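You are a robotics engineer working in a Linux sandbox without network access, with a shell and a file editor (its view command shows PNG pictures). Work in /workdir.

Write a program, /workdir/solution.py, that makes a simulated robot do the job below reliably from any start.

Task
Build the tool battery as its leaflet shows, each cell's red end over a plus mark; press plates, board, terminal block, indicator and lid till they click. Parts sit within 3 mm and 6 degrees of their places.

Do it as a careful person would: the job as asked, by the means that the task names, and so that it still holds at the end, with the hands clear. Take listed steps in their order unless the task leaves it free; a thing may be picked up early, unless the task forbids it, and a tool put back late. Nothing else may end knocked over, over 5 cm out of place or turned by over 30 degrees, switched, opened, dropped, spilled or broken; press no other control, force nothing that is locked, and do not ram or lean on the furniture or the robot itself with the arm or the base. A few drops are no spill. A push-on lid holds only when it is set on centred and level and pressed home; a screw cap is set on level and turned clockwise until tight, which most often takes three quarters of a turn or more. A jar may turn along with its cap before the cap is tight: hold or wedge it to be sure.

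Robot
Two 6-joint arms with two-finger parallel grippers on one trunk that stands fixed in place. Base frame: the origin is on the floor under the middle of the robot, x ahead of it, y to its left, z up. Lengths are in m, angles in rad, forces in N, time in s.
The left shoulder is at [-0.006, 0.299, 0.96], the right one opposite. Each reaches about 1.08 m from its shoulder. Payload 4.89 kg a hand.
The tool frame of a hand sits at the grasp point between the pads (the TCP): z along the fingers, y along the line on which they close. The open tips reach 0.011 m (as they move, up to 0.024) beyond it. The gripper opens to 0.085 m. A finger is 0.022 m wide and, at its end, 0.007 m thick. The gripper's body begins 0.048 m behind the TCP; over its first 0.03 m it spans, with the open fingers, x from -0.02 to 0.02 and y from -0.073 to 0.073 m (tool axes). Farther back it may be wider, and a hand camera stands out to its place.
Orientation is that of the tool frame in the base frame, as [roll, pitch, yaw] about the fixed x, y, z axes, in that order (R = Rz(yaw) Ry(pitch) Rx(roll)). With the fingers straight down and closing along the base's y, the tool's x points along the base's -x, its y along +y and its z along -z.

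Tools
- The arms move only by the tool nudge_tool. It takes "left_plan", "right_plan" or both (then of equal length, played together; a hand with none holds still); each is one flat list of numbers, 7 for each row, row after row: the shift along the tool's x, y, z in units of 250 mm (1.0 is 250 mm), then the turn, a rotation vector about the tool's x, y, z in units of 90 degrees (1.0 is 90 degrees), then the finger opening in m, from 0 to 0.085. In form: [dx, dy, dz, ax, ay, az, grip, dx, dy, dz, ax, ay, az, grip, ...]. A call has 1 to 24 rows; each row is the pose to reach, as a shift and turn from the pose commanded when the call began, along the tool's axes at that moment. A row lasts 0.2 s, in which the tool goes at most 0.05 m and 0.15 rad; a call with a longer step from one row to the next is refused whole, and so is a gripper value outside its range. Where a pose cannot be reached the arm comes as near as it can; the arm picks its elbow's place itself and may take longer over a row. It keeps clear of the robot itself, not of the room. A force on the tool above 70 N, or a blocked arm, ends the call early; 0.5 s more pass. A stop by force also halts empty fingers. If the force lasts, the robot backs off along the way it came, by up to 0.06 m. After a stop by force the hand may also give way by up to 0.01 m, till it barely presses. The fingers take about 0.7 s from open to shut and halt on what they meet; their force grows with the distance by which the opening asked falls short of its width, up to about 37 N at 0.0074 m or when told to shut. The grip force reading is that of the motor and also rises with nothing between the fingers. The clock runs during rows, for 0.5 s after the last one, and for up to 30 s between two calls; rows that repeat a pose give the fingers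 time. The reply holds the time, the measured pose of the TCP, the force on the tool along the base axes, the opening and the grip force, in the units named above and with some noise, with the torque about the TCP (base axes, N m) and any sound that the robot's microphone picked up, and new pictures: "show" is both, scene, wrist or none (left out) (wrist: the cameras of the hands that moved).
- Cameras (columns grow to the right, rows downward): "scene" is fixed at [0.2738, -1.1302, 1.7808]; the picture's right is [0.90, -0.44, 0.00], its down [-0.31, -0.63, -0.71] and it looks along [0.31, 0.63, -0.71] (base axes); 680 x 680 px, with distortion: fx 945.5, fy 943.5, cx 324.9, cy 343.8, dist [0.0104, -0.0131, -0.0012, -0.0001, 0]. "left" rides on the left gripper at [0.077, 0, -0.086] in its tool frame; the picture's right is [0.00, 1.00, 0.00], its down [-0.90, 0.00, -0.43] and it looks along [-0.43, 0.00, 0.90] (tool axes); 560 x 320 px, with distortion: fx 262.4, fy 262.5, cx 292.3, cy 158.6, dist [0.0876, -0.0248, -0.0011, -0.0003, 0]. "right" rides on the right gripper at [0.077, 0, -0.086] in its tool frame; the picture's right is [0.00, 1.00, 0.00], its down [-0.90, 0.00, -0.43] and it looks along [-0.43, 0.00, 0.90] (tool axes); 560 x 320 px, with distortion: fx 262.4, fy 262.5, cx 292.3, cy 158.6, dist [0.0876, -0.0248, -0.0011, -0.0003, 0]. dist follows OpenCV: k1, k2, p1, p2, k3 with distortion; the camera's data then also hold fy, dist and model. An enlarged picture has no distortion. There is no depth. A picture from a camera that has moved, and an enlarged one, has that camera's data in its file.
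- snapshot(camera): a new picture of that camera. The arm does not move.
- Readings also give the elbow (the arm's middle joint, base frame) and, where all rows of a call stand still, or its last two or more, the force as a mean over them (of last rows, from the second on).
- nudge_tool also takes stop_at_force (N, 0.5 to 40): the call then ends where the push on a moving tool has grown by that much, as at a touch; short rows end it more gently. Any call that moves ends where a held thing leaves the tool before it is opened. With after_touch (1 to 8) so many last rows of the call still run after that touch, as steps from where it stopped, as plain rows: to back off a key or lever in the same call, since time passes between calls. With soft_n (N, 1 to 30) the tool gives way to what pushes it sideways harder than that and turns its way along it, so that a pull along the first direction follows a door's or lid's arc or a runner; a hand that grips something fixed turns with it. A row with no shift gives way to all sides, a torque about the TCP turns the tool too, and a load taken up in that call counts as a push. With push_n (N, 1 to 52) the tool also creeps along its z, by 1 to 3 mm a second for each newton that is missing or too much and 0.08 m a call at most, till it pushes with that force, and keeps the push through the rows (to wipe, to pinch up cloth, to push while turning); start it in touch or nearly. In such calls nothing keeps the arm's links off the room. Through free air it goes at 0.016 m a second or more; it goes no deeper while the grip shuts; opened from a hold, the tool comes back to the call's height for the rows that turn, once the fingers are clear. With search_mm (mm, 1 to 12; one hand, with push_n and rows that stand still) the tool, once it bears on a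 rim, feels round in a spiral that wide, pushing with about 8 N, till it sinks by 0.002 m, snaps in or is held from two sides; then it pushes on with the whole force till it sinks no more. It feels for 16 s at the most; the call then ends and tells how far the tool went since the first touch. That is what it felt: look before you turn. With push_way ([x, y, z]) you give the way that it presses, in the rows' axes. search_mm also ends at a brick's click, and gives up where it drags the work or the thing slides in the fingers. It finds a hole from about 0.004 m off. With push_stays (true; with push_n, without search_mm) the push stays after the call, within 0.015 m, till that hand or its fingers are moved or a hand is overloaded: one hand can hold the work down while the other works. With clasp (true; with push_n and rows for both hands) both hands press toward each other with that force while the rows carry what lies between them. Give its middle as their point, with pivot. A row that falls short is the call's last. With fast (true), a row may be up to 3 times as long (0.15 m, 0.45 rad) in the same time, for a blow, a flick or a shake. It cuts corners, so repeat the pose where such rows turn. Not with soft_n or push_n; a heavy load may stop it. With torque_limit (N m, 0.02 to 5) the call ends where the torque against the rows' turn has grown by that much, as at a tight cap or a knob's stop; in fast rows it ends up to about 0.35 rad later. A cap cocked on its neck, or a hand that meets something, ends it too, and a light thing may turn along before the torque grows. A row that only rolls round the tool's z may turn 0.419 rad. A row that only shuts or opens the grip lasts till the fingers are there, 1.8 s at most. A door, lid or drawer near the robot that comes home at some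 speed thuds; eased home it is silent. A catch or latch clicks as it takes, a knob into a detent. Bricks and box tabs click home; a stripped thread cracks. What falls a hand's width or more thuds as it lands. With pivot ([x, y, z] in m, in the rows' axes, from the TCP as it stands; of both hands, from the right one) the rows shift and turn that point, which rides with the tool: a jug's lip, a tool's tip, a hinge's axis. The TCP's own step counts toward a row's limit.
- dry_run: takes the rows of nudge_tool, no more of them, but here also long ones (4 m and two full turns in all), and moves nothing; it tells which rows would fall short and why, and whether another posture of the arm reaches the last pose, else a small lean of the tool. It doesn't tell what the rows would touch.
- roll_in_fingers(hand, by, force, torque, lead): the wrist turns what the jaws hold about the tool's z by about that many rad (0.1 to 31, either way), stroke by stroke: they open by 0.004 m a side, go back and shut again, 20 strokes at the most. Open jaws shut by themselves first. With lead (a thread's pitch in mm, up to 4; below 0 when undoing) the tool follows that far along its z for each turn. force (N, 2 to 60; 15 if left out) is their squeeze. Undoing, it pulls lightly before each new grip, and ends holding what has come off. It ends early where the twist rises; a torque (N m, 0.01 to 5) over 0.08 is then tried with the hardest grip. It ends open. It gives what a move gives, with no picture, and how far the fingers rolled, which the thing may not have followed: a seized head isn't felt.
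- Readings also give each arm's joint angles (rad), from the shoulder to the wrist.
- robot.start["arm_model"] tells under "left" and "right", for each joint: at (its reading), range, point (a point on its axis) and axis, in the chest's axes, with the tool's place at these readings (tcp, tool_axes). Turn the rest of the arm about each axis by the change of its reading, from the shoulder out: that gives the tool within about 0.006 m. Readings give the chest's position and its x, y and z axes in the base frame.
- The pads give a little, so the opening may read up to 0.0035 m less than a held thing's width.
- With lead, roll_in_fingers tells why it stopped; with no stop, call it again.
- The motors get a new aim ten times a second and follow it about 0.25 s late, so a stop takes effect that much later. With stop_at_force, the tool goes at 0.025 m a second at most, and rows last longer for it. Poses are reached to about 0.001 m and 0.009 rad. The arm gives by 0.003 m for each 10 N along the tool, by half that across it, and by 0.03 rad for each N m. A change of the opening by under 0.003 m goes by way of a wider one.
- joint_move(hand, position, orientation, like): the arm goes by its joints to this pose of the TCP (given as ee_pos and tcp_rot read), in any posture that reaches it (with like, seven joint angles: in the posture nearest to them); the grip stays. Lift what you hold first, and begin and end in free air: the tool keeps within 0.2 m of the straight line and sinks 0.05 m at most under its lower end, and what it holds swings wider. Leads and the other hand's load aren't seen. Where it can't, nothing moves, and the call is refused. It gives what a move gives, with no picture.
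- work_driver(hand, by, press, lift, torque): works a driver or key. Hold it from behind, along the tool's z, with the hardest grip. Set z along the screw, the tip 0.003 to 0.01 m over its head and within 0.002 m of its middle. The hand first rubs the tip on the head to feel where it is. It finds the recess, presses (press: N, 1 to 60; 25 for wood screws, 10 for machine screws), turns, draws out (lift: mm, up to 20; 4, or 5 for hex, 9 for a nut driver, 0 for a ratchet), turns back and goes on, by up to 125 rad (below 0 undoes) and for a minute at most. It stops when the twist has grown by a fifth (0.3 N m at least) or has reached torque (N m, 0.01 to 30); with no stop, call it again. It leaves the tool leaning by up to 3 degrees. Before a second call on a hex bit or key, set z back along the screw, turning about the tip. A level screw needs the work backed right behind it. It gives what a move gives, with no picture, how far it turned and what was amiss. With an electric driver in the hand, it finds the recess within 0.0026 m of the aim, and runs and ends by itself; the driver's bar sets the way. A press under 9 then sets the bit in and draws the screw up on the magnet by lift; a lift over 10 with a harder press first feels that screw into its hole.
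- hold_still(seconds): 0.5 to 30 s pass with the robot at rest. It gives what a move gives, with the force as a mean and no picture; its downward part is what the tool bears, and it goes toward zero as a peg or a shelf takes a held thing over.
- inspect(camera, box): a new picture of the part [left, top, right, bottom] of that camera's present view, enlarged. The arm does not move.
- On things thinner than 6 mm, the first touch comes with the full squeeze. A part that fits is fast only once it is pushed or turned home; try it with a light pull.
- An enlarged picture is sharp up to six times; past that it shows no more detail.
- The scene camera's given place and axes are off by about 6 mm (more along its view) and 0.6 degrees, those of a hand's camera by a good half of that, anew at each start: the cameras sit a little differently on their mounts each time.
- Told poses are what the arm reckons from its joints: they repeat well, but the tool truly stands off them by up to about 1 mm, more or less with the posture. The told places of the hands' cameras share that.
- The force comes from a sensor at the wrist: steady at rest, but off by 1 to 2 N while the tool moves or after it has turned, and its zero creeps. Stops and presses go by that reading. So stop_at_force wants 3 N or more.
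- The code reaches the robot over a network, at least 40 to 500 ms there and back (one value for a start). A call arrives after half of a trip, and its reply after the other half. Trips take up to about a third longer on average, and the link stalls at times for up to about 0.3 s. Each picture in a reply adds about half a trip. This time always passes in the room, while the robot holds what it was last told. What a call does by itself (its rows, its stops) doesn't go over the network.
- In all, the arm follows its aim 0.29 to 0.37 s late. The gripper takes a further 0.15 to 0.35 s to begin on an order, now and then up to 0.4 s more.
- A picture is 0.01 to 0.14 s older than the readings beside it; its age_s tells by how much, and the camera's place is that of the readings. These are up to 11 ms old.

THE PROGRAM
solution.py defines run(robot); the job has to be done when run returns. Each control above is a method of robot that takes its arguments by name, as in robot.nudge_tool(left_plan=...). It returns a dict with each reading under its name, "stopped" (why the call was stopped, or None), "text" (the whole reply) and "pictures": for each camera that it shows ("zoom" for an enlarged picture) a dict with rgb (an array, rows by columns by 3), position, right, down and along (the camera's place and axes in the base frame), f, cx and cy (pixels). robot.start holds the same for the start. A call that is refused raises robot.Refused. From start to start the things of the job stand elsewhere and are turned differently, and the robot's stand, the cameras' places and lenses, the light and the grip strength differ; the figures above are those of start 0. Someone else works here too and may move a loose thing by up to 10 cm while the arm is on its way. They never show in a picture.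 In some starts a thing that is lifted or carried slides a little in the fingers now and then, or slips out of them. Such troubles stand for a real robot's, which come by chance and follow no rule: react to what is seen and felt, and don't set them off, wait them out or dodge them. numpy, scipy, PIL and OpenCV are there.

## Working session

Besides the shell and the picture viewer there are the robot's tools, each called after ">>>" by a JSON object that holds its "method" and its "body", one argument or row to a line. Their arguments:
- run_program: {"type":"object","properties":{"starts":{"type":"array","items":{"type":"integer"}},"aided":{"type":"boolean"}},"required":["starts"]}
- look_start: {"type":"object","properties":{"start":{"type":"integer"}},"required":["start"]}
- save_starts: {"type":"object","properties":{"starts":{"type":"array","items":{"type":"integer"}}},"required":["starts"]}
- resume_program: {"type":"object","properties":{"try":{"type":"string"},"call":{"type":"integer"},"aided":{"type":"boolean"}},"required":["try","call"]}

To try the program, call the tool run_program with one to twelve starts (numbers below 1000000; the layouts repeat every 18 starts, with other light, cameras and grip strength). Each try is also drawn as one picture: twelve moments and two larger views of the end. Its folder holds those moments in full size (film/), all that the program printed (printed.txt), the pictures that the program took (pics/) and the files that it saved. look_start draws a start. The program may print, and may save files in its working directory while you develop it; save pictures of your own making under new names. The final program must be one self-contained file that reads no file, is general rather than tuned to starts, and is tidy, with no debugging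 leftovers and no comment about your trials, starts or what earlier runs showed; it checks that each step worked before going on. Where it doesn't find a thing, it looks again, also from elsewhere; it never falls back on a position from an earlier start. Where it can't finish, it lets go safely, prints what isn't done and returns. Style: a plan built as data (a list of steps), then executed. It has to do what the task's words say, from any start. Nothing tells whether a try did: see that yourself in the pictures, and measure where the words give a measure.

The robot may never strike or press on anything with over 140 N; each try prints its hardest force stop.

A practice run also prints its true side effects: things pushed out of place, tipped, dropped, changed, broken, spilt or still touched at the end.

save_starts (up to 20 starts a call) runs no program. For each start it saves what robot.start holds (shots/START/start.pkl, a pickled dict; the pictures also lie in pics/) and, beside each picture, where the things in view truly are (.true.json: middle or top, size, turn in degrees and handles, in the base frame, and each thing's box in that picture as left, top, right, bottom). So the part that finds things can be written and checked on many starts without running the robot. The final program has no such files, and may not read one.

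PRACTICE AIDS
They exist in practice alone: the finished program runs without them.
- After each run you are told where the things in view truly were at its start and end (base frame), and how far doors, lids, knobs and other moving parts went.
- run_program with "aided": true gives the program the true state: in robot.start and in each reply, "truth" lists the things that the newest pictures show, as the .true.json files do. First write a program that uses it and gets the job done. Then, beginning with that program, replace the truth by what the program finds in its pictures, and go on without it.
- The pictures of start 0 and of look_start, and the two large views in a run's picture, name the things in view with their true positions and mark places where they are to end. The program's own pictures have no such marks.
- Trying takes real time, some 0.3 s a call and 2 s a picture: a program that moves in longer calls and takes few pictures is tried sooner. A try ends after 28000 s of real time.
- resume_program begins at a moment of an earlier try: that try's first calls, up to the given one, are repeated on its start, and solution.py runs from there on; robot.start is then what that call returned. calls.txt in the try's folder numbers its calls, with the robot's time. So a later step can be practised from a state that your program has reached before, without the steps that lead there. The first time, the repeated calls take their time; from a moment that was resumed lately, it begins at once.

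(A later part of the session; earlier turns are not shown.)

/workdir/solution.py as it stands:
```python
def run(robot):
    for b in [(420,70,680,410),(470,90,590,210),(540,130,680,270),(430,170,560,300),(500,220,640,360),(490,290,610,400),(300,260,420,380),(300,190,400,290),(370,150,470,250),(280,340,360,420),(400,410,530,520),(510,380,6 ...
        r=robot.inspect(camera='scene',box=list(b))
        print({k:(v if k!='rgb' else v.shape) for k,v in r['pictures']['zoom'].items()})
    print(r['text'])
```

View /workdir/pics/a.png

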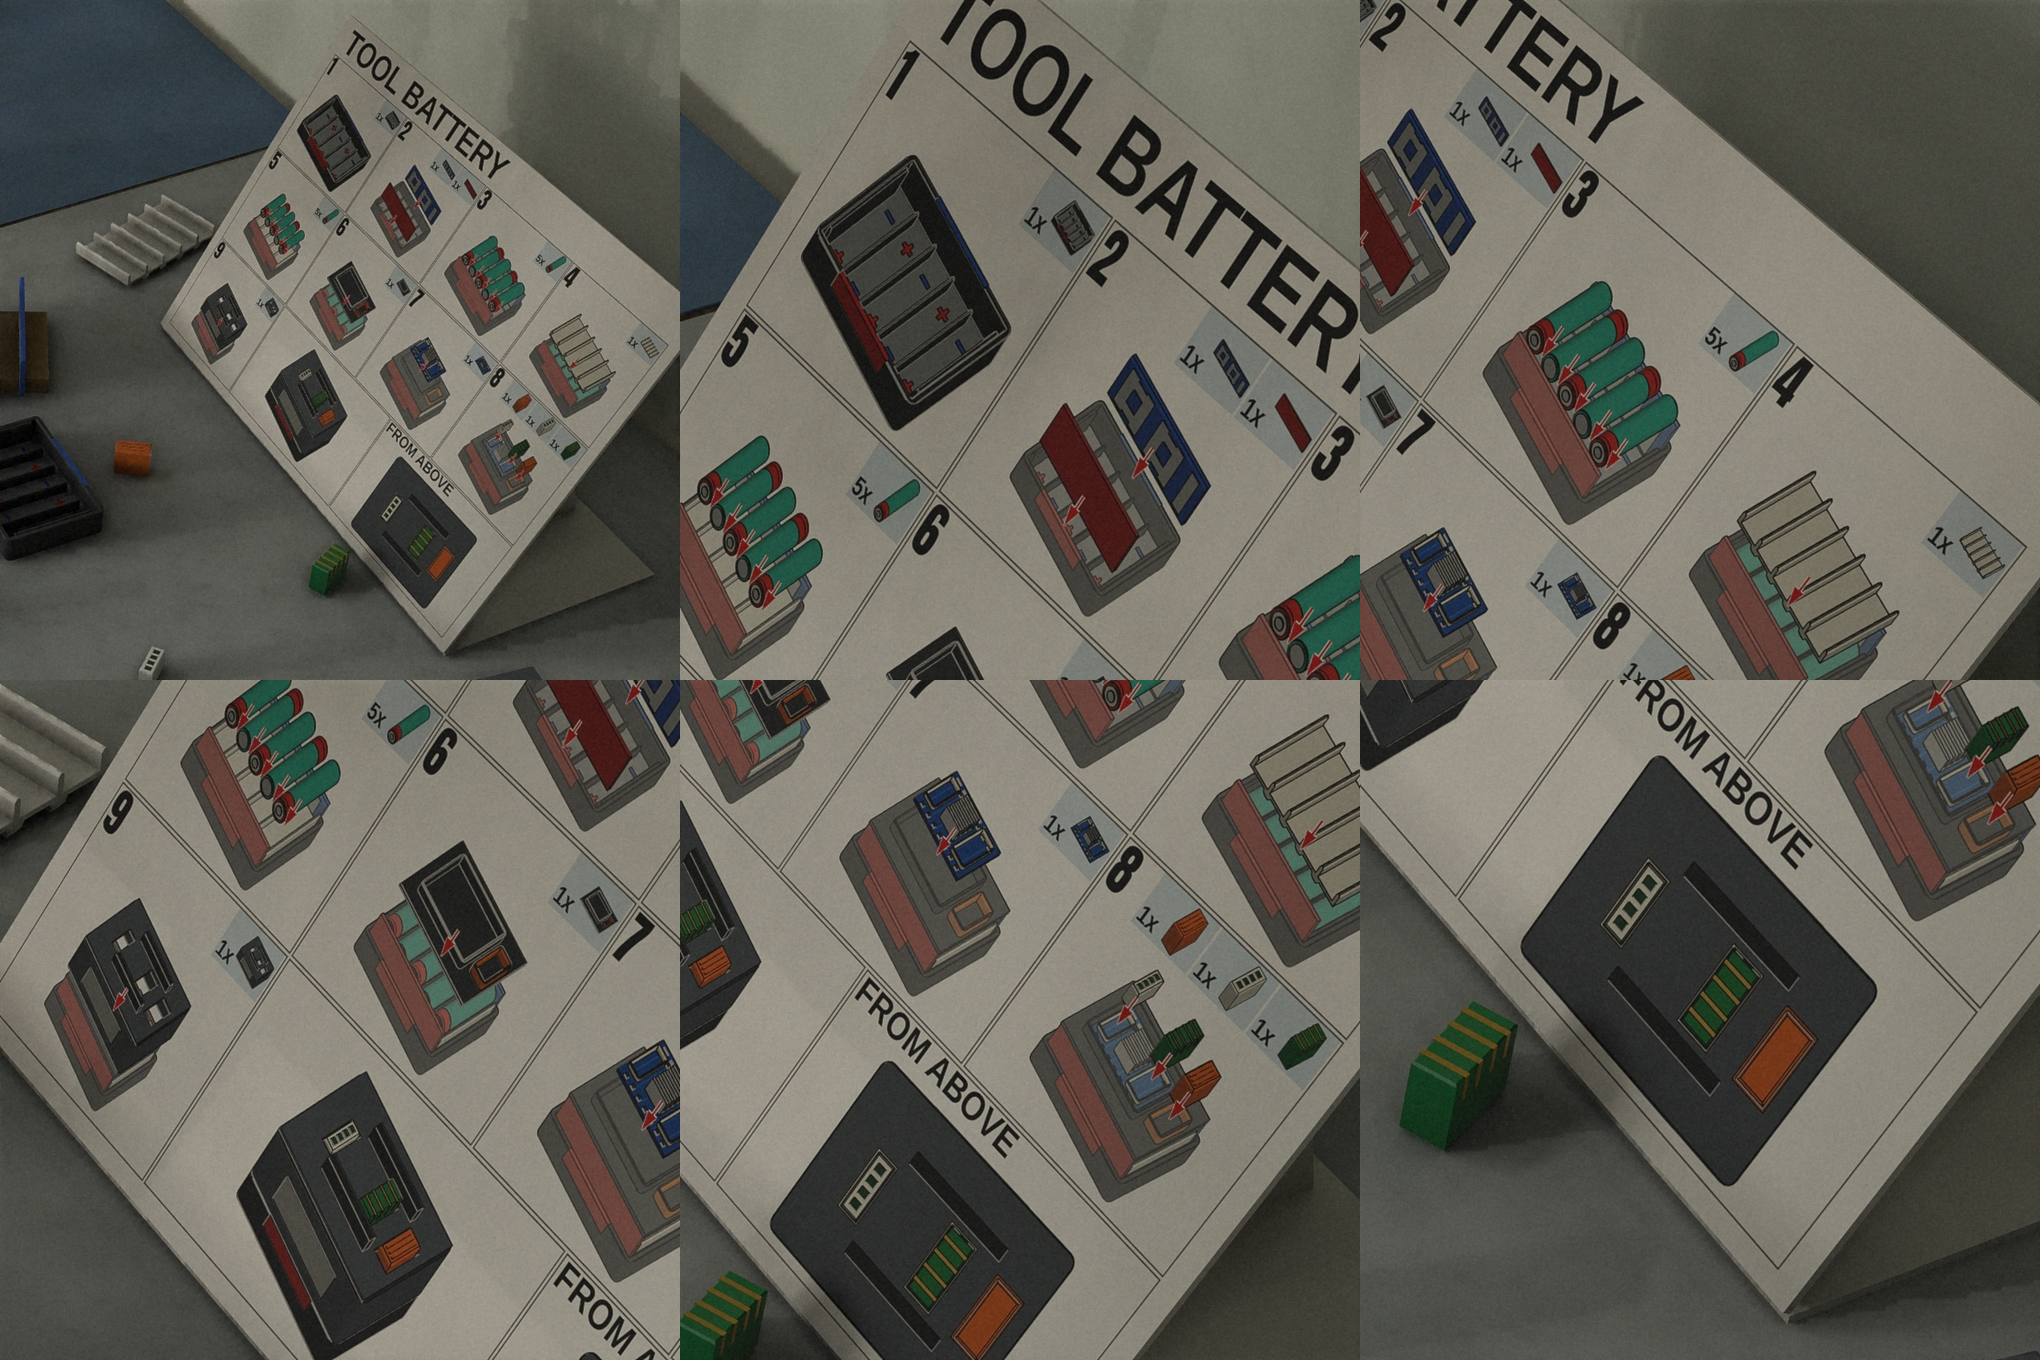

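View /workdir/pics/b.png

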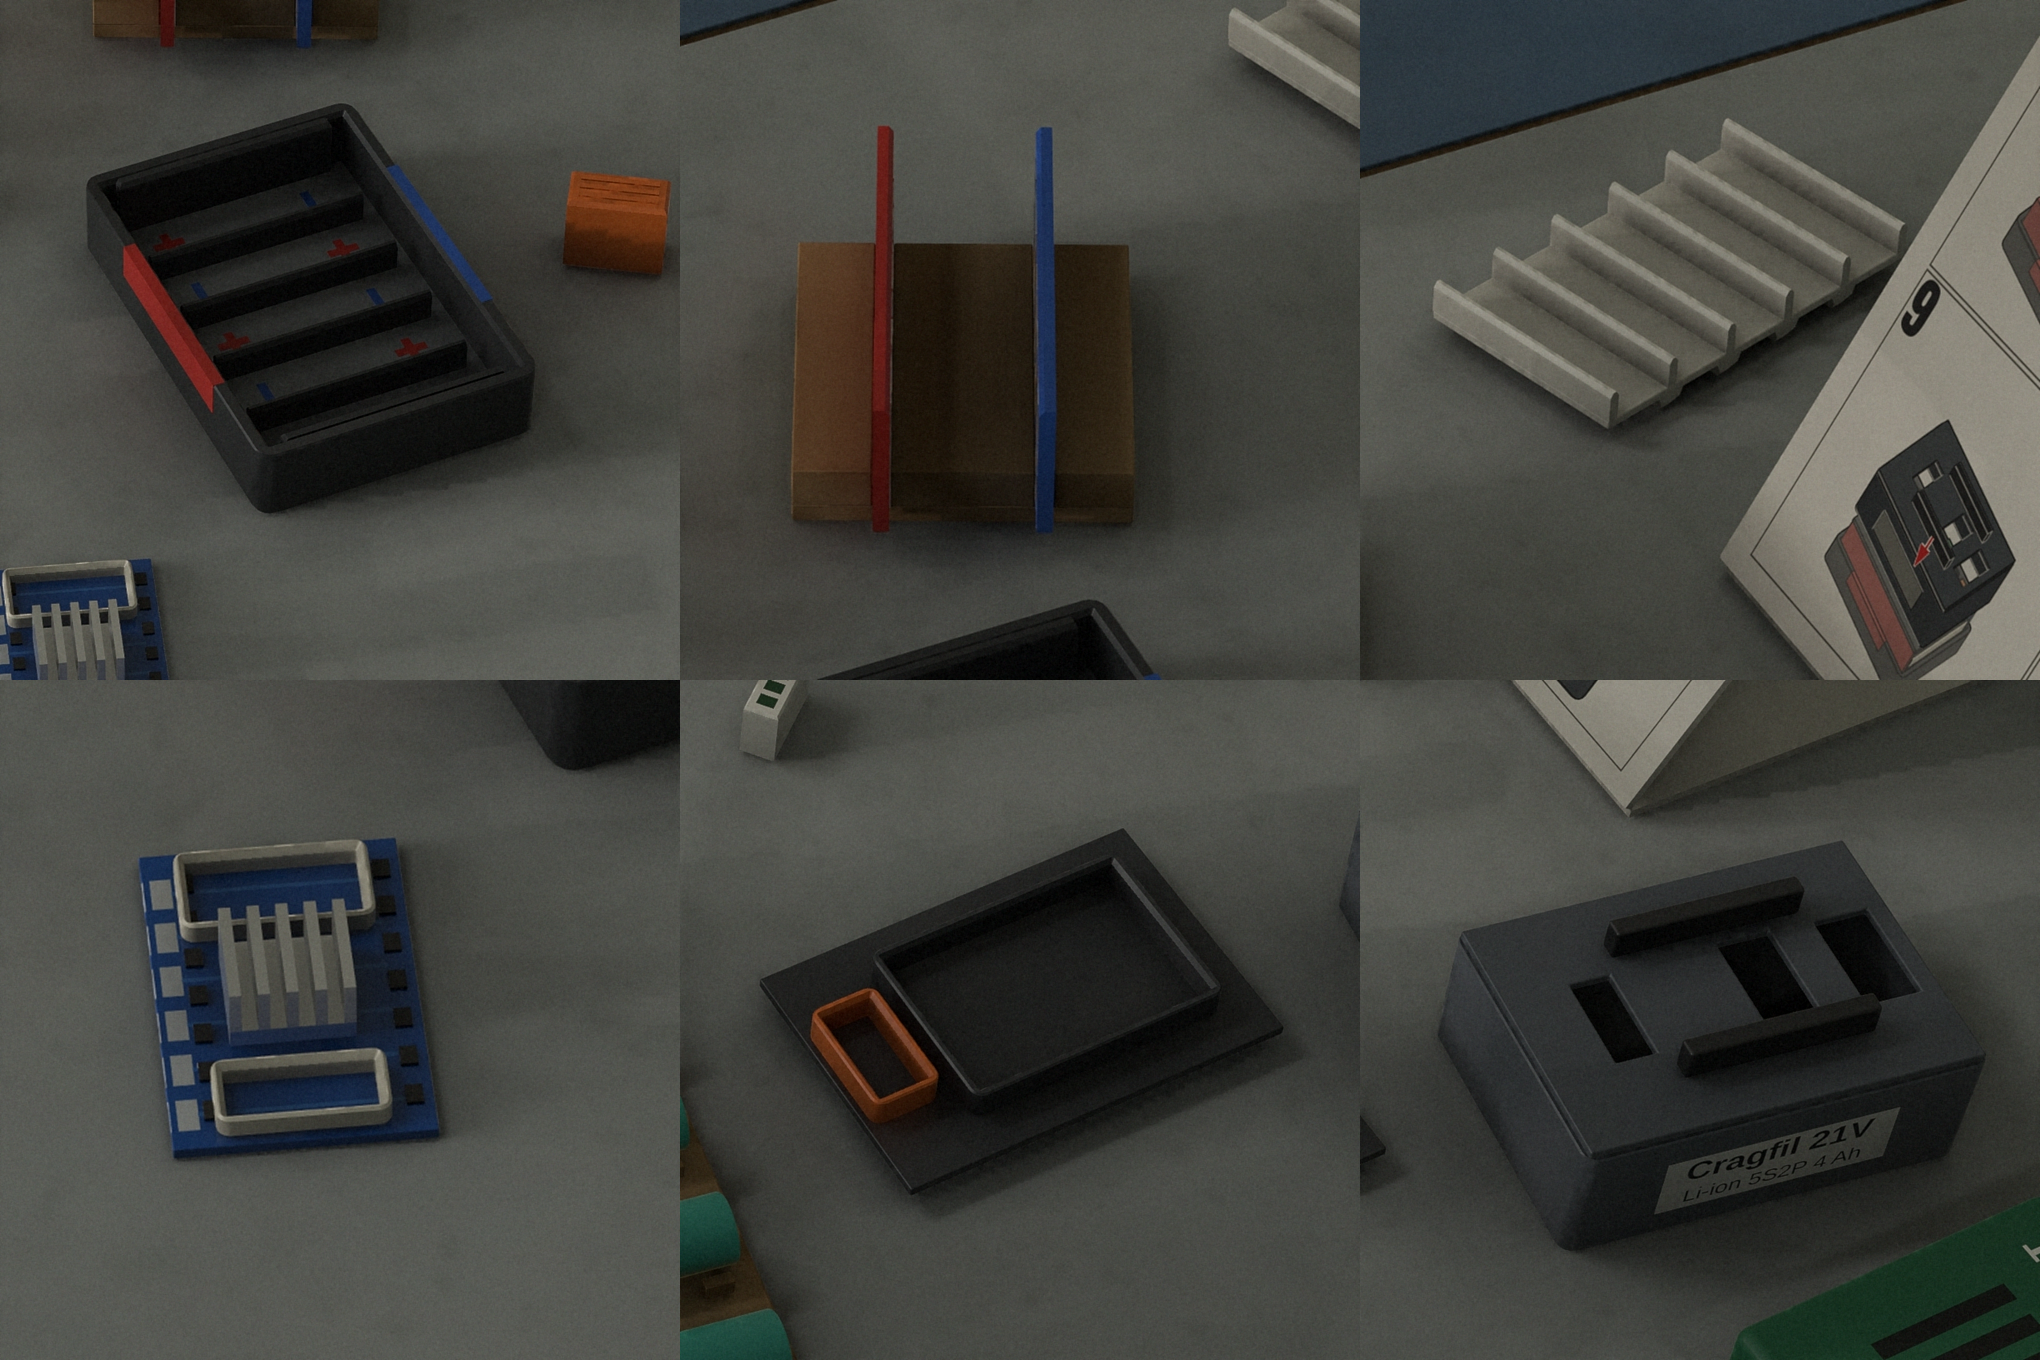

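```bash
cd /workdir; cat > /tmp/t.py <<'E'
import json,pickle,numpy as np
S={}
for i in range(18):
    T={}
    for c in ['scene','left','right']:
        for t in json.load(open(f'shots/{i}/pics/000_{c}.true.json'))['things']:
            T[(t['name'],tuple(t['centre']))]=t
            S[t['name']]=(t['size'],t['foot_top_z'],[k for k in t if k not in('name','centre','size','yaw','tilt','foot_top_z','box')])
    d=pickle.load(open(f'shots/{i}/start.pkl','rb'))
    print(i,'cam',d['pictures']['scene']['position'].round(2),d['pictures']['scene']['f'],d['pictures']['left']['f'],'L',d['left_ee_pos'],'R',d['right_ee_pos'],d['chest position'])
    cells=[t for t in T.values() if t['name']=='teal cell']
    print('   ',' | '.join(f"{t['name'].split()[0][:2]}{t['name'].split()[-1]} {t['centre'][0]:.2f},{t['centre'][1]:.2f},{t['yaw']:.0f}" for t in T.values() if t['name']!='teal cell'), 'z',list(T.values())[0]['foot_top_z'], 'cells',len(cells),[(round(t['centre'][0],2),round(t['centre'][1],2),t['yaw']) for t in cells[2::5]])
for k,v in S.items(): print(k,v)
E
python3 /tmp/t.py
```

```text
0 cam [ 0.27 -1.13  1.78] 945.5 262.4 L [0.5603, -0.0082, 0.9905] R [0.4214, -0.4507, 1.0763] [-0.0001, -0.0001, 0.96]
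    blshell 0.79,-0.18,-92 | rispacer 1.03,0.06,-164 | blcover 0.79,-0.50,-179 | orcatch 0.88,-0.19,-125 | replate 0.83,-0.01,-117 | blplate 0.86,-0.03,-117 z [0.74, 0.762] cells 10 [(0.66, -0.01, -97.0), (0.65, -0.49, -99.0)]
1 cam [ 0.66 -0.88  1.5 ] 629.5 262.4 L [0.5607, 0.0024, 1.0693] R [0.4053, -0.5153, 1.0401] [0.0, -0.0, 0.9599]
    blshell 0.84,-0.33,-71 | rispacer 0.81,0.14,175 | blcover 0.80,-0.48,-94 | orcatch 0.93,-0.25,-47 | replate 0.79,-0.03,-115 | blplate 0.83,-0.04,-115 z [0.74, 0.762] cells 10 [(0.67, -0.01, -96.0), (0.66, -0.49, -77.0)]
2 cam [0.31 0.42 1.39] 774.2 262.4 L [0.5604, 0.0118, 1.0712] R [0.4607, -0.5206, 1.0175] [-0.0, -0.0001, 0.9601]
    blshell 0.86,-0.30,-90 | rispacer 1.04,0.03,-17 | blcover 0.82,-0.56,-87 | orcatch 0.79,-0.40,111 | replate 0.83,0.00,-59 | blplate 0.87,0.02,-59 z [0.74, 0.762] cells 10 [(0.7, -0.01, -89.0), (0.69, -0.49, -87.0)]
3 cam [ 0.38 -0.81  1.48] 753.5 262.4 L [0.6434, 0.0635, 1.004] R [0.4157, -0.4276, 1.0491] [-0.0001, 0.0, 0.9601]
    blshell 0.87,-0.30,-175 | rispacer 0.78,-0.13,-44 | blcover 0.89,-0.50,9 | orcatch 0.70,-0.26,-148 | replate 0.76,0.04,-74 | blplate 0.80,0.05,-74 z [0.74, 0.762] cells 10 [(0.65, 0.03, -84.0), (0.65, -0.48, -101.0)]
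4 cam [ 0.34 -0.89  1.41] 632.2 262.4 L [0.5597, -0.028, 1.0269] R [0.4775, -0.4051, 1.0023] [0.0, -0.0, 0.9602]
    blshell 0.89,-0.28,-2 | rispacer 0.93,-0.01,-87 | blcover 0.85,-0.42,-79 | orcatch 0.88,-0.19,71 | replate 0.80,-0.01,-110 | blplate 0.83,-0.03,-110 z [0.74, 0.762] cells 10 [(0.69, -0.11, -90.0), (0.7, -0.46, -85.0)]
5 cam [ 0.5  -1.07  1.46] 777.7 262.4 L [0.56, -0.025, 1.0498] R [0.5146, -0.5331, 1.0473] [0.0002, 0.0, 0.9599]
    blshell 0.84,-0.28,-122 | rispacer 0.96,0.09,-136 | blcover 0.83,-0.52,-90 | orcatch 0.71,-0.32,-137 | replate 0.82,-0.05,-80 | blplate 0.86,-0.04,-80 z [0.74, 0.762] cells 10 [(0.7, -0.04, -91.0), (0.73, -0.51, -97.0)]
6 cam [ 0.48 -0.92  1.54] 872.3 262.4 L [0.5599, 0.0308, 1.0551] R [0.5408, -0.545, 1.052] [-0.0002, 0.0002, 0.9598]
    blshell 0.87,-0.28,-97 | rispacer 0.93,0.02,17 | blcover 0.87,-0.44,101 | orcatch 0.96,-0.38,-5 | replate 0.86,-0.14,-62 | blplate 0.90,-0.12,-62 z [0.74, 0.762] cells 10 [(0.71, -0.06, -93.0), (0.71, -0.47, -105.0)]
7 cam [ 0.53 -0.99  1.33] 649.3 262.4 L [0.5603, -0.0021, 1.0087] R [0.4577, -0.5121, 1.0554] [0.0, 0.0001, 0.9601]
    blshell 0.77,-0.20,-93 | rispacer 0.91,-0.07,76 | blcover 0.84,-0.49,-60 | orcatch 0.61,-0.13,143 | replate 0.76,-0.03,-89 | blplate 0.80,-0.02,-89 z [0.74, 0.762] cells 10 [(0.68, 0.01, -88.0), (0.67, -0.48, -84.0)]
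8 cam [ 0.12 -1.58  1.77] 945.5 262.4 L [0.6458, 0.0223, 1.0101] R [0.5839, -0.5056, 1.0547] [0.0001, -0.0001, 0.96]
    blshell 0.76,-0.21,52 | rispacer 0.93,0.07,12 | blcover 0.77,-0.54,-78 | orcatch 0.77,-0.36,-90 | replate 0.75,0.06,-96 | blplate 0.79,0.05,-96 z [0.74, 0.762] cells 10 [(0.67, -0.04, -90.0), (0.66, -0.46, -83.0)]
9 cam [ 0.45 -0.95  1.52] 945.5 262.4 L [0.6616, 0.0365, 1.0146] R [0.4089, -0.4795, 0.9992] [0.0002, -0.0001, 0.9599]
    blshell 0.81,-0.32,-28 | rispacer 1.04,-0.02,28 | blcover 0.77,-0.47,-84 | orcatch 0.91,-0.32,69 | replate 0.73,-0.04,-94 | blplate 0.77,-0.04,-94 z [0.74, 0.762] cells 10 [(0.64, -0.09, -93.0), (0.67, -0.51, -90.0)]
10 cam [ 0.43 -0.73  1.64] 869.5 262.4 L [0.5585, -0.0488, 1.0739] R [0.4554, -0.4795, 1.0824] [0.0, -0.0001, 0.96]
    blshell 0.89,-0.27,174 | rispacer 0.97,-0.07,-85 | blcover 0.84,-0.61,139 | orcatch 0.67,-0.26,-167 | replate 0.81,-0.07,-100 | blplate 0.85,-0.08,-100 z [0.74, 0.762] cells 10 [(0.69, -0.06, -93.0), (0.71, -0.49, -89.0)]
11 cam [0.44 0.71 1.61] 945.5 262.4 L [0.5572, -0.0589, 1.0581] R [0.5398, -0.5199, 1.0591] [0.0, -0.0001, 0.9601]
    blshell 0.86,-0.35,108 | rispacer 0.93,-0.04,149 | blcover 0.81,-0.58,102 | orcatch 0.75,-0.45,14 | replate 0.77,-0.09,-103 | blplate 0.81,-0.09,-103 z [0.74, 0.762] cells 10 [(0.67, -0.07, -82.0), (0.67, -0.53, -88.0)]
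12 cam [0.7  0.55 1.43] 651.2 262.4 L [0.5598, 0.0325, 1.0224] R [0.4964, -0.5364, 1.0685] [0.0001, -0.0, 0.9599]
    blshell 0.86,-0.19,85 | rispacer 0.95,0.06,-29 | blcover 0.73,-0.61,-1 | orcatch 0.90,-0.07,71 | replate 0.75,-0.04,-71 | blplate 0.79,-0.03,-71 z [0.74, 0.762] cells 10 [(0.64, 0.01, -92.0), (0.71, -0.37, -74.0)]
13 cam [ 0.29 -0.89  1.36] 661.2 262.4 L [0.5522, 0.0929, 1.0069] R [0.4857, -0.375, 1.0782] [0.0001, 0.0001, 0.9599]
    blshell 0.91,-0.23,2 | rispacer 1.01,-0.01,79 | blcover 0.97,-0.36,85 | orcatch 1.02,-0.26,65 | replate 0.88,-0.07,-89 | blplate 0.92,-0.07,-89 z [0.74, 0.762] cells 10 [(0.77, -0.04, -99.0), (0.82, -0.5, -68.0)]
14 cam [0.49 0.48 1.39] 667.4 262.4 L [0.5608, 0.0064, 1.0691] R [0.6002, -0.4946, 1.0767] [0.0, 0.0001, 0.96]
    blshell 0.81,-0.32,-37 | rispacer 0.93,-0.02,-52 | blcover 0.79,-0.47,-89 | orcatch 0.61,-0.38,21 | replate 0.77,0.03,-118 | blplate 0.80,0.01,-118 z [0.74, 0.762] cells 10 [(0.64, 0.02, -91.0), (0.68, -0.46, -91.0)]
15 cam [-0.09 -1.45  1.79] 945.5 262.4 L [0.6461, 0.0313, 0.9846] R [0.4526, -0.4019, 1.0401] [-0.0001, -0.0, 0.96]
    blshell 0.85,-0.32,25 | rispacer 0.92,0.07,-21 | blcover 0.78,-0.47,-93 | orcatch 0.80,-0.58,-94 | replate 0.78,-0.06,-95 | blplate 0.82,-0.06,-95 z [0.74, 0.762] cells 10 [(0.65, 0.03, -85.0), (0.65, -0.45, -82.0)]
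16 cam [ 0.4  -0.89  1.96] 945.5 262.4 L [0.5597, 0.0289, 1.0236] R [0.4747, -0.4133, 0.984] [-0.0, 0.0001, 0.96]
    blshell 0.80,-0.21,-92 | rispacer 1.04,-0.01,-11 | blcover 0.77,-0.42,-101 | orcatch 0.88,-0.20,-53 | replate 0.84,-0.08,-64 | blplate 0.87,-0.06,-64 z [0.74, 0.762] cells 10 [(0.68, -0.0, -86.0), (0.65, -0.48, -95.0)]
17 cam [ 0.1  -1.03  2.3 ] 945.5 262.4 L [0.5605, 0.0057, 1.0261] R [0.4964, -0.5872, 1.0264] [0.0001, -0.0, 0.9599]
    blshell 0.79,-0.25,26 | rispacer 0.94,0.05,160 | blcover 0.79,-0.47,5 | orcatch 0.91,-0.43,132 | replate 0.79,0.02,-100 | blplate 0.83,0.01,-100 z [0.74, 0.762] cells 10 [(0.67, -0.02, -86.0), (0.66, -0.46, -91.0)]
black pack shell ([0.122, 0.084, 0.022], [0.74, 0.762], [])
teal cell ([0.018, 0.018, 0.065], [0.746, 0.764], [])
ribbed cell spacer ([0.113, 0.065, 0.017], [0.74, 0.757], [])
black cell cover ([0.113, 0.075, 0.018], [0.74, 0.757], [])
orange release catch ([0.014, 0.028, 0.025], [0.74, 0.765], [])
red contact plate ([0.112, 0.004, 0.039], [0.745, 0.784], [])
blue contact plate ([0.112, 0.004, 0.039], [0.745, 0.784], [])
```

View /workdir/pics/m1.png

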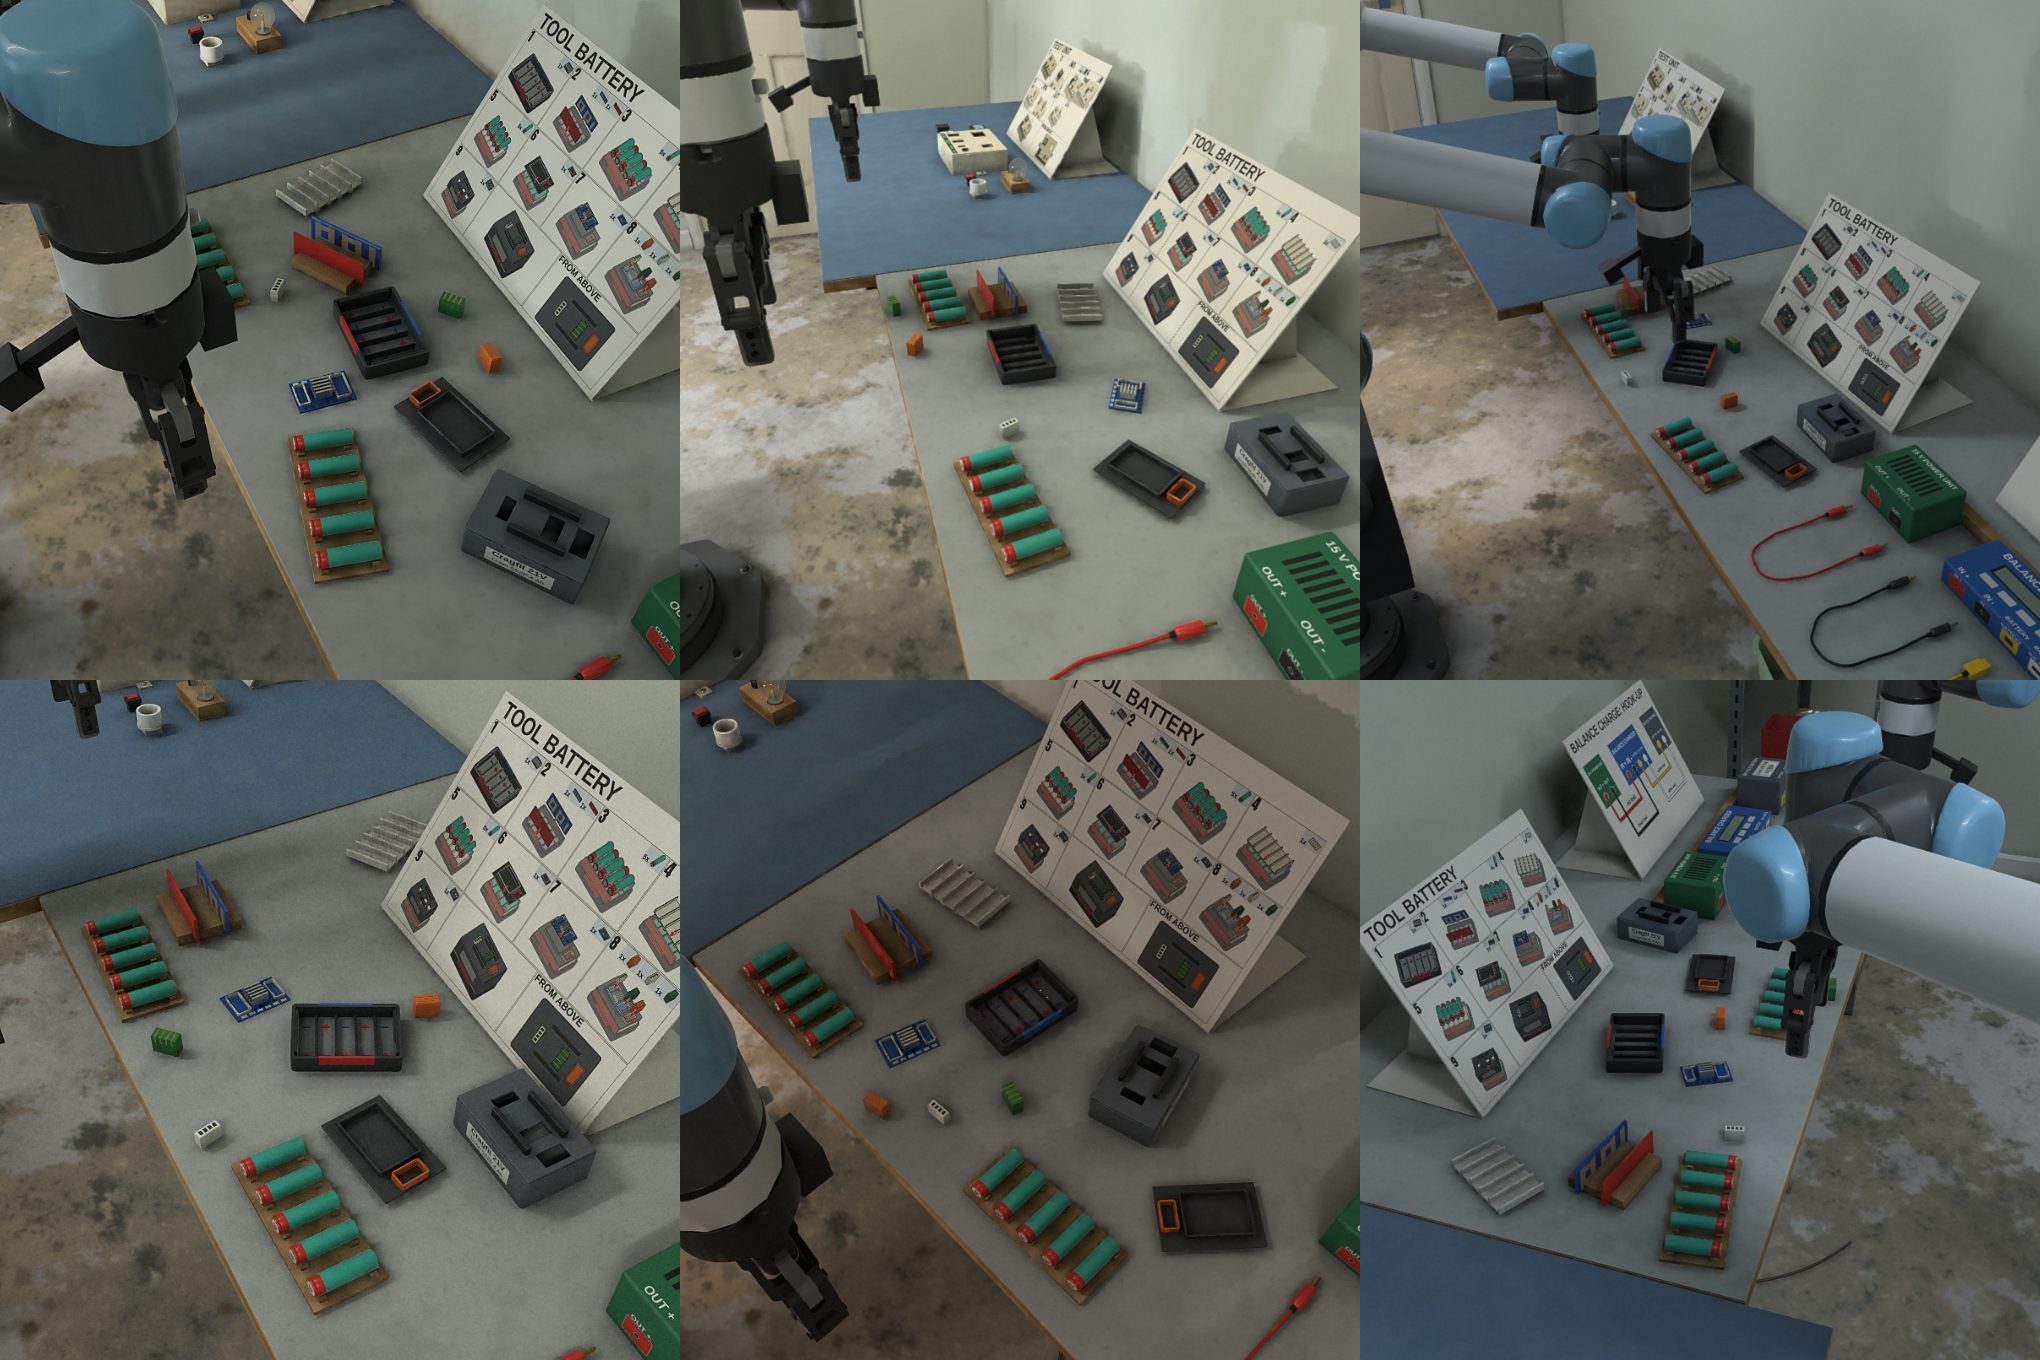

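View /workdir/pics/m2.png

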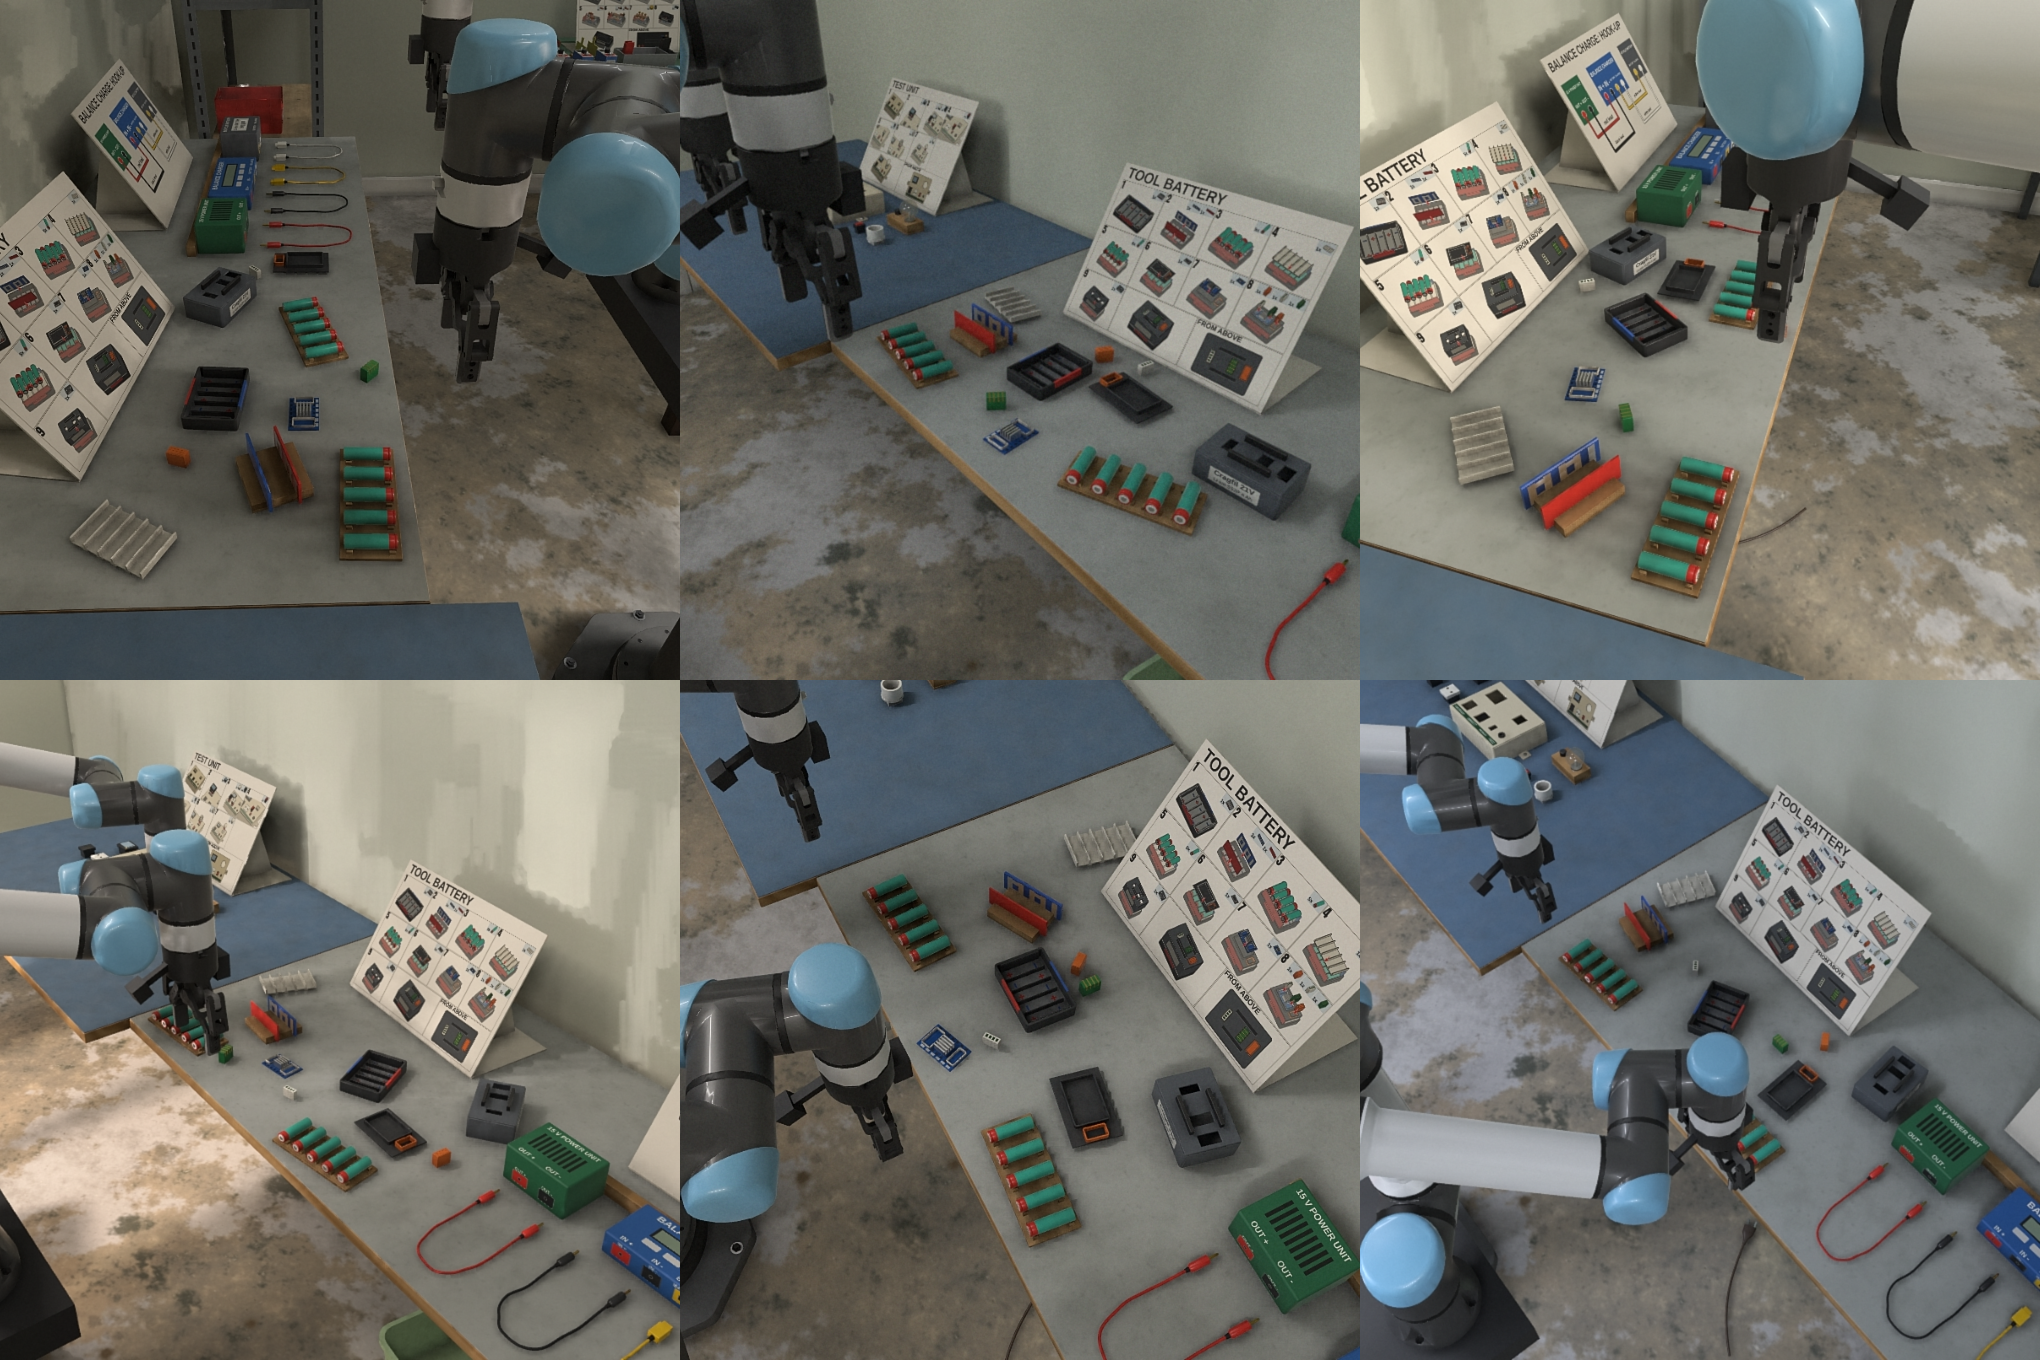

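```bash
mkdir -p /workdir/dev; cd /workdir; cat > dev/base0.py <<'E'
import numpy as np, cv2, pickle, time
from scipy.spatial.transform import Rotation as Rot
def pose(p,R):
    T=np.eye(4);T[:3,:3]=R;T[:3,3]=p;return T
def rz(a): return Rot.from_euler('z',a).as_matrix()
def down(yaw): return rz(yaw)@np.diag([-1.,1,-1])
class Arm:
    def __init__(s,robot,side):
        s.r=robot;s.side=side;s.last=robot.start;s.grip=min(.085,robot.start[side+'_finger_gap'])
    @property
    def T(s): return pose(s.last[s.side+'_ee_pos'],Rot.from_euler('xyz',s.last[s.side+'_tcp_rot']).as_matrix())
    def move(s,T,grip=None,step=.045,hold=0,**kw):
        if grip is not None: s.grip=grip
        while True:
            D=np.linalg.inv(s.T)@T
            d=D[:3,3];w=Rot.from_matrix(D[:3,:3]).as_rotvec()
            n=int(max(np.linalg.norm(d)/step,np.linalg.norm(w)/.14))+1
            rows=[[*(d*k/n/.25),*(w*k/n/(np.pi/2)),s.grip] for k in range(1,min(n,24-hold)+1)]
            rows+=[rows[-1]]*hold
            s.last=s.r.nudge_tool(**{s.side+'_plan':[float(x) for r in rows for x in r]},**kw)
            if n<=24-hold or s.last['stopped']: return s.last
    def go(s,T,**kw):
        s.move(T,**kw); return s.move(T)
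E
cat dev/base0.py > solution.py; cat >> solution.py <<'E'
def run(robot):
    a=Arm(robot,'right')
    t=time.time()
    r=a.move(pose([.78,-.3,1.0],down(0)),show='wrist');print(r['text'],time.time()-t); print([ (x['name'],x['centre']) for x in r['truth']])
    for b in [(0,0,560,320),(120,0,440,320),(140,0,420,160),(0,0,320,320)]:
        r=robot.inspect(camera='right',box=list(b)); print(r['text'],time.time()-t,r.keys())
        print({k:(v if k!='rgb' else v.shape) for k,v in r['pictures']['zoom'].items()})
    r=a.move(pose([.92,-.55,.88],down(0)),show='wrist');print(r['text']); print(r['truth'])
    print(robot.dry_run(right_plan=[-.2,0,0,0,0,0,.085,-.4,0,0,0,0,0,.085]))
E
```

```text
(no output)
```

>>> {"method": "run_program", "body": {
  "starts": [0],
  "aided": true
}}

```text
start 0: the program ran to its end; ended at 7 s after 7 calls; force stops 0; side effects: none; picture: runs/003_start0/film.png
truly, at the start (base frame, m): black pack shell middle [0.785, -0.179, 0.751], turned -92.0 degrees; teal cell middle [0.669, 0.066, 0.755], turned -97.0 degrees; teal cell middle [0.664, 0.03, 0.755], turned -97.0 degrees; teal cell middle [0.66, -0.006, 0.755], turned -97.0 degrees; teal cell middle [0.656, -0.042, 0.755], turned -97.0 degrees; teal cell middle [0.651, -0.077, 0.755], turned -97.0 degrees; teal cell middle [0.666, -0.422, 0.755], turned -99.0 degrees; teal cell middle [0.66, -0.457, 0.755], turned -99.0 degrees; teal cell middle [0.654, -0.493, 0.755], turned -99.0 degrees; teal cell middle [0.649, -0.528, 0.755], turned -99.0 degrees; teal cell middle [0.643, -0.564, 0.755], turned -99.0 degrees; ribbed cell spacer middle [1.035, 0.062, 0.748], turned -164.0 degrees; black cell cover middle [0.786, -0.502, 0.749], turned -179.0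 degrees; orange release catch middle [0.877, -0.19, 0.752], turned -125.0 degrees; red contact plate middle [0.826, -0.009, 0.765], turned -117.0 degrees; blue contact plate middle [0.862, -0.027, 0.765], turned -117.0 degrees
truly, at the end (base frame, m): black pack shell middle [0.785, -0.179, 0.751], turned -92.0 degrees; teal cell middle [0.669, 0.066, 0.755], turned -97.0 degrees; teal cell middle [0.664, 0.03, 0.755], turned -97.0 degrees; teal cell middle [0.66, -0.006, 0.755], turned -97.0 degrees; teal cell middle [0.656, -0.042, 0.755], turned -97.0 degrees; teal cell middle [0.651, -0.077, 0.755], turned -97.0 degrees; teal cell middle [0.666, -0.422, 0.755], turned -99.0 degrees; teal cell middle [0.66, -0.457, 0.755], turned -99.0 degrees; teal cell middle [0.654, -0.493, 0.755], turned -99.0 degrees; teal cell middle [0.649, -0.528, 0.755], turned -99.0 degrees; teal cell middle [0.643, -0.564, 0.755], turned -99.0 degrees; ribbed cell spacer middle [1.035, 0.062, 0.748], turned -164.0 degrees; black cell cover middle [0.786, -0.502, 0.749], turned -179.0 degrees; orange release catch middle [0.877, -0.19, 0.752], turned -125.0 degrees; red contact plate middle [0.826, -0.009, 0.765], turned -117.0 degrees; blue contact plate middle [0.862, -0.027, 0.765], turned -117.0 degrees
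; no clear posture reaches the last pose from here; it does with the tool turned by [0.0, -0.524, 0.0] rad about the base axes)', 'truth': [{'name': 'black pack shell', 'centre': [0.785, -0.179, 0.751], 'size': [0.122, 0.084, 0.022], 'yaw': -92.0, 'tilt': 0, 'foot_top_z': [0.74, 0.762]}, {'name': 'teal cell', 'centre': [0.669, 0.066, 0.755], 'size': [0.018, 0.018, 0.065], 'yaw': -97.0, 'tilt': 90, 'foot_top_z': [0.746, 0.764]}, {'name': 'teal cell', 'centre': [0.664, 0.03, 0.755], 'size': [0.018, 0.018, 0.065], 'yaw': -97.0, 'tilt': 90, 'foot_top_z': [0.746, 0.764]}, {'name': 'teal cell', 'centre': [0.66, -0.006, 0.755], 'size': [0.018, 0.018, 0.065], 'yaw': -97.0, 'tilt': 90, 'foot_top_z': [0.746, 0.764]}, {'name': 'teal cell', 'centre': [0.656, -0.042, 0.755], 'size': [0.018, 0.018, 0.065], 'yaw': -97.0, 'tilt': 90, 'foot_top_z': [0.746, 0.764]}, {'name': 'teal cell', 'centre': [0.651, -0.077, 0.755], 'size': [0.018, 0.018, 0.065], 'yaw': -97.0, 'tilt': 90, 'foot_top_z': [0.746, 0.764]}, {'name': 'teal cell', 'centre': [0.666, -0.422, 0.755], 'size': [0.018, 0.018, 0.065], 'yaw': -99.0, 'tilt': 90, 'foot_top_z': [0.746, 0.764]}, {'name': 'teal cell', 'centre': [0.66, -0.457, 0.755], 'size': [0.018, 0.018, 0.065], 'yaw': -99.0, 'tilt': 90, 'foot_top_z': [0.746, 0.764]}, {'name': 'teal cell', 'centre': [0.654, -0.493, 0.755], 'size': [0.018, 0.018, 0.065], 'yaw': -99.0, 'tilt': 90, 'foot_top_z': [0.746, 0.764]}, {'name': 'teal cell', 'centre': [0.649, -0.528, 0.755], 'size': [0.018, 0.018, 0.065], 'yaw': -99.0, 'tilt': 90, 'foot_top_z': [0.746, 0.764]}, {'name': 'teal cell', 'centre': [0.643, -0.564, 0.755], 'size': [0.018, 0.018, 0.065], 'yaw': -99.0, 'tilt': 90, 'foot_top_z': [0.746, 0.764]}, {'name': 'ribbed cell spacer', 'centre': [1.035, 0.062, 0.748], 'size': [0.113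, 0.065, 0.017], 'yaw': -164.0, 'tilt': 0, 'foot_top_z': [0.74, 0.757]}, {'name': 'black cell cover', 'centre': [0.786, -0.502, 0.749], 'size': [0.113, 0.075, 0.018], 'yaw': -179.0, 'tilt': 0, 'foot_top_z': [0.74, 0.757]}, {'name': 'orange release catch', 'centre': [0.877, -0.19, 0.752], 'size': [0.014, 0.028, 0.025], 'yaw': -125.0, 'tilt': 0, 'foot_top_z': [0.74, 0.765]}, {'name': 'red contact plate', 'centre': [0.826, -0.009, 0.765], 'size': [0.112, 0.004, 0.039], 'yaw': -117.0, 'tilt': 0, 'foot_top_z': [0.745, 0.784]}, {'name': 'blue contact plate', 'centre': [0.862, -0.027, 0.765], 'size': [0.112, 0.004, 0.039], 'yaw': -117.0, 'tilt': 0, 'foot_top_z': [0.745, 0.784]}], 'pictures': {}}
```

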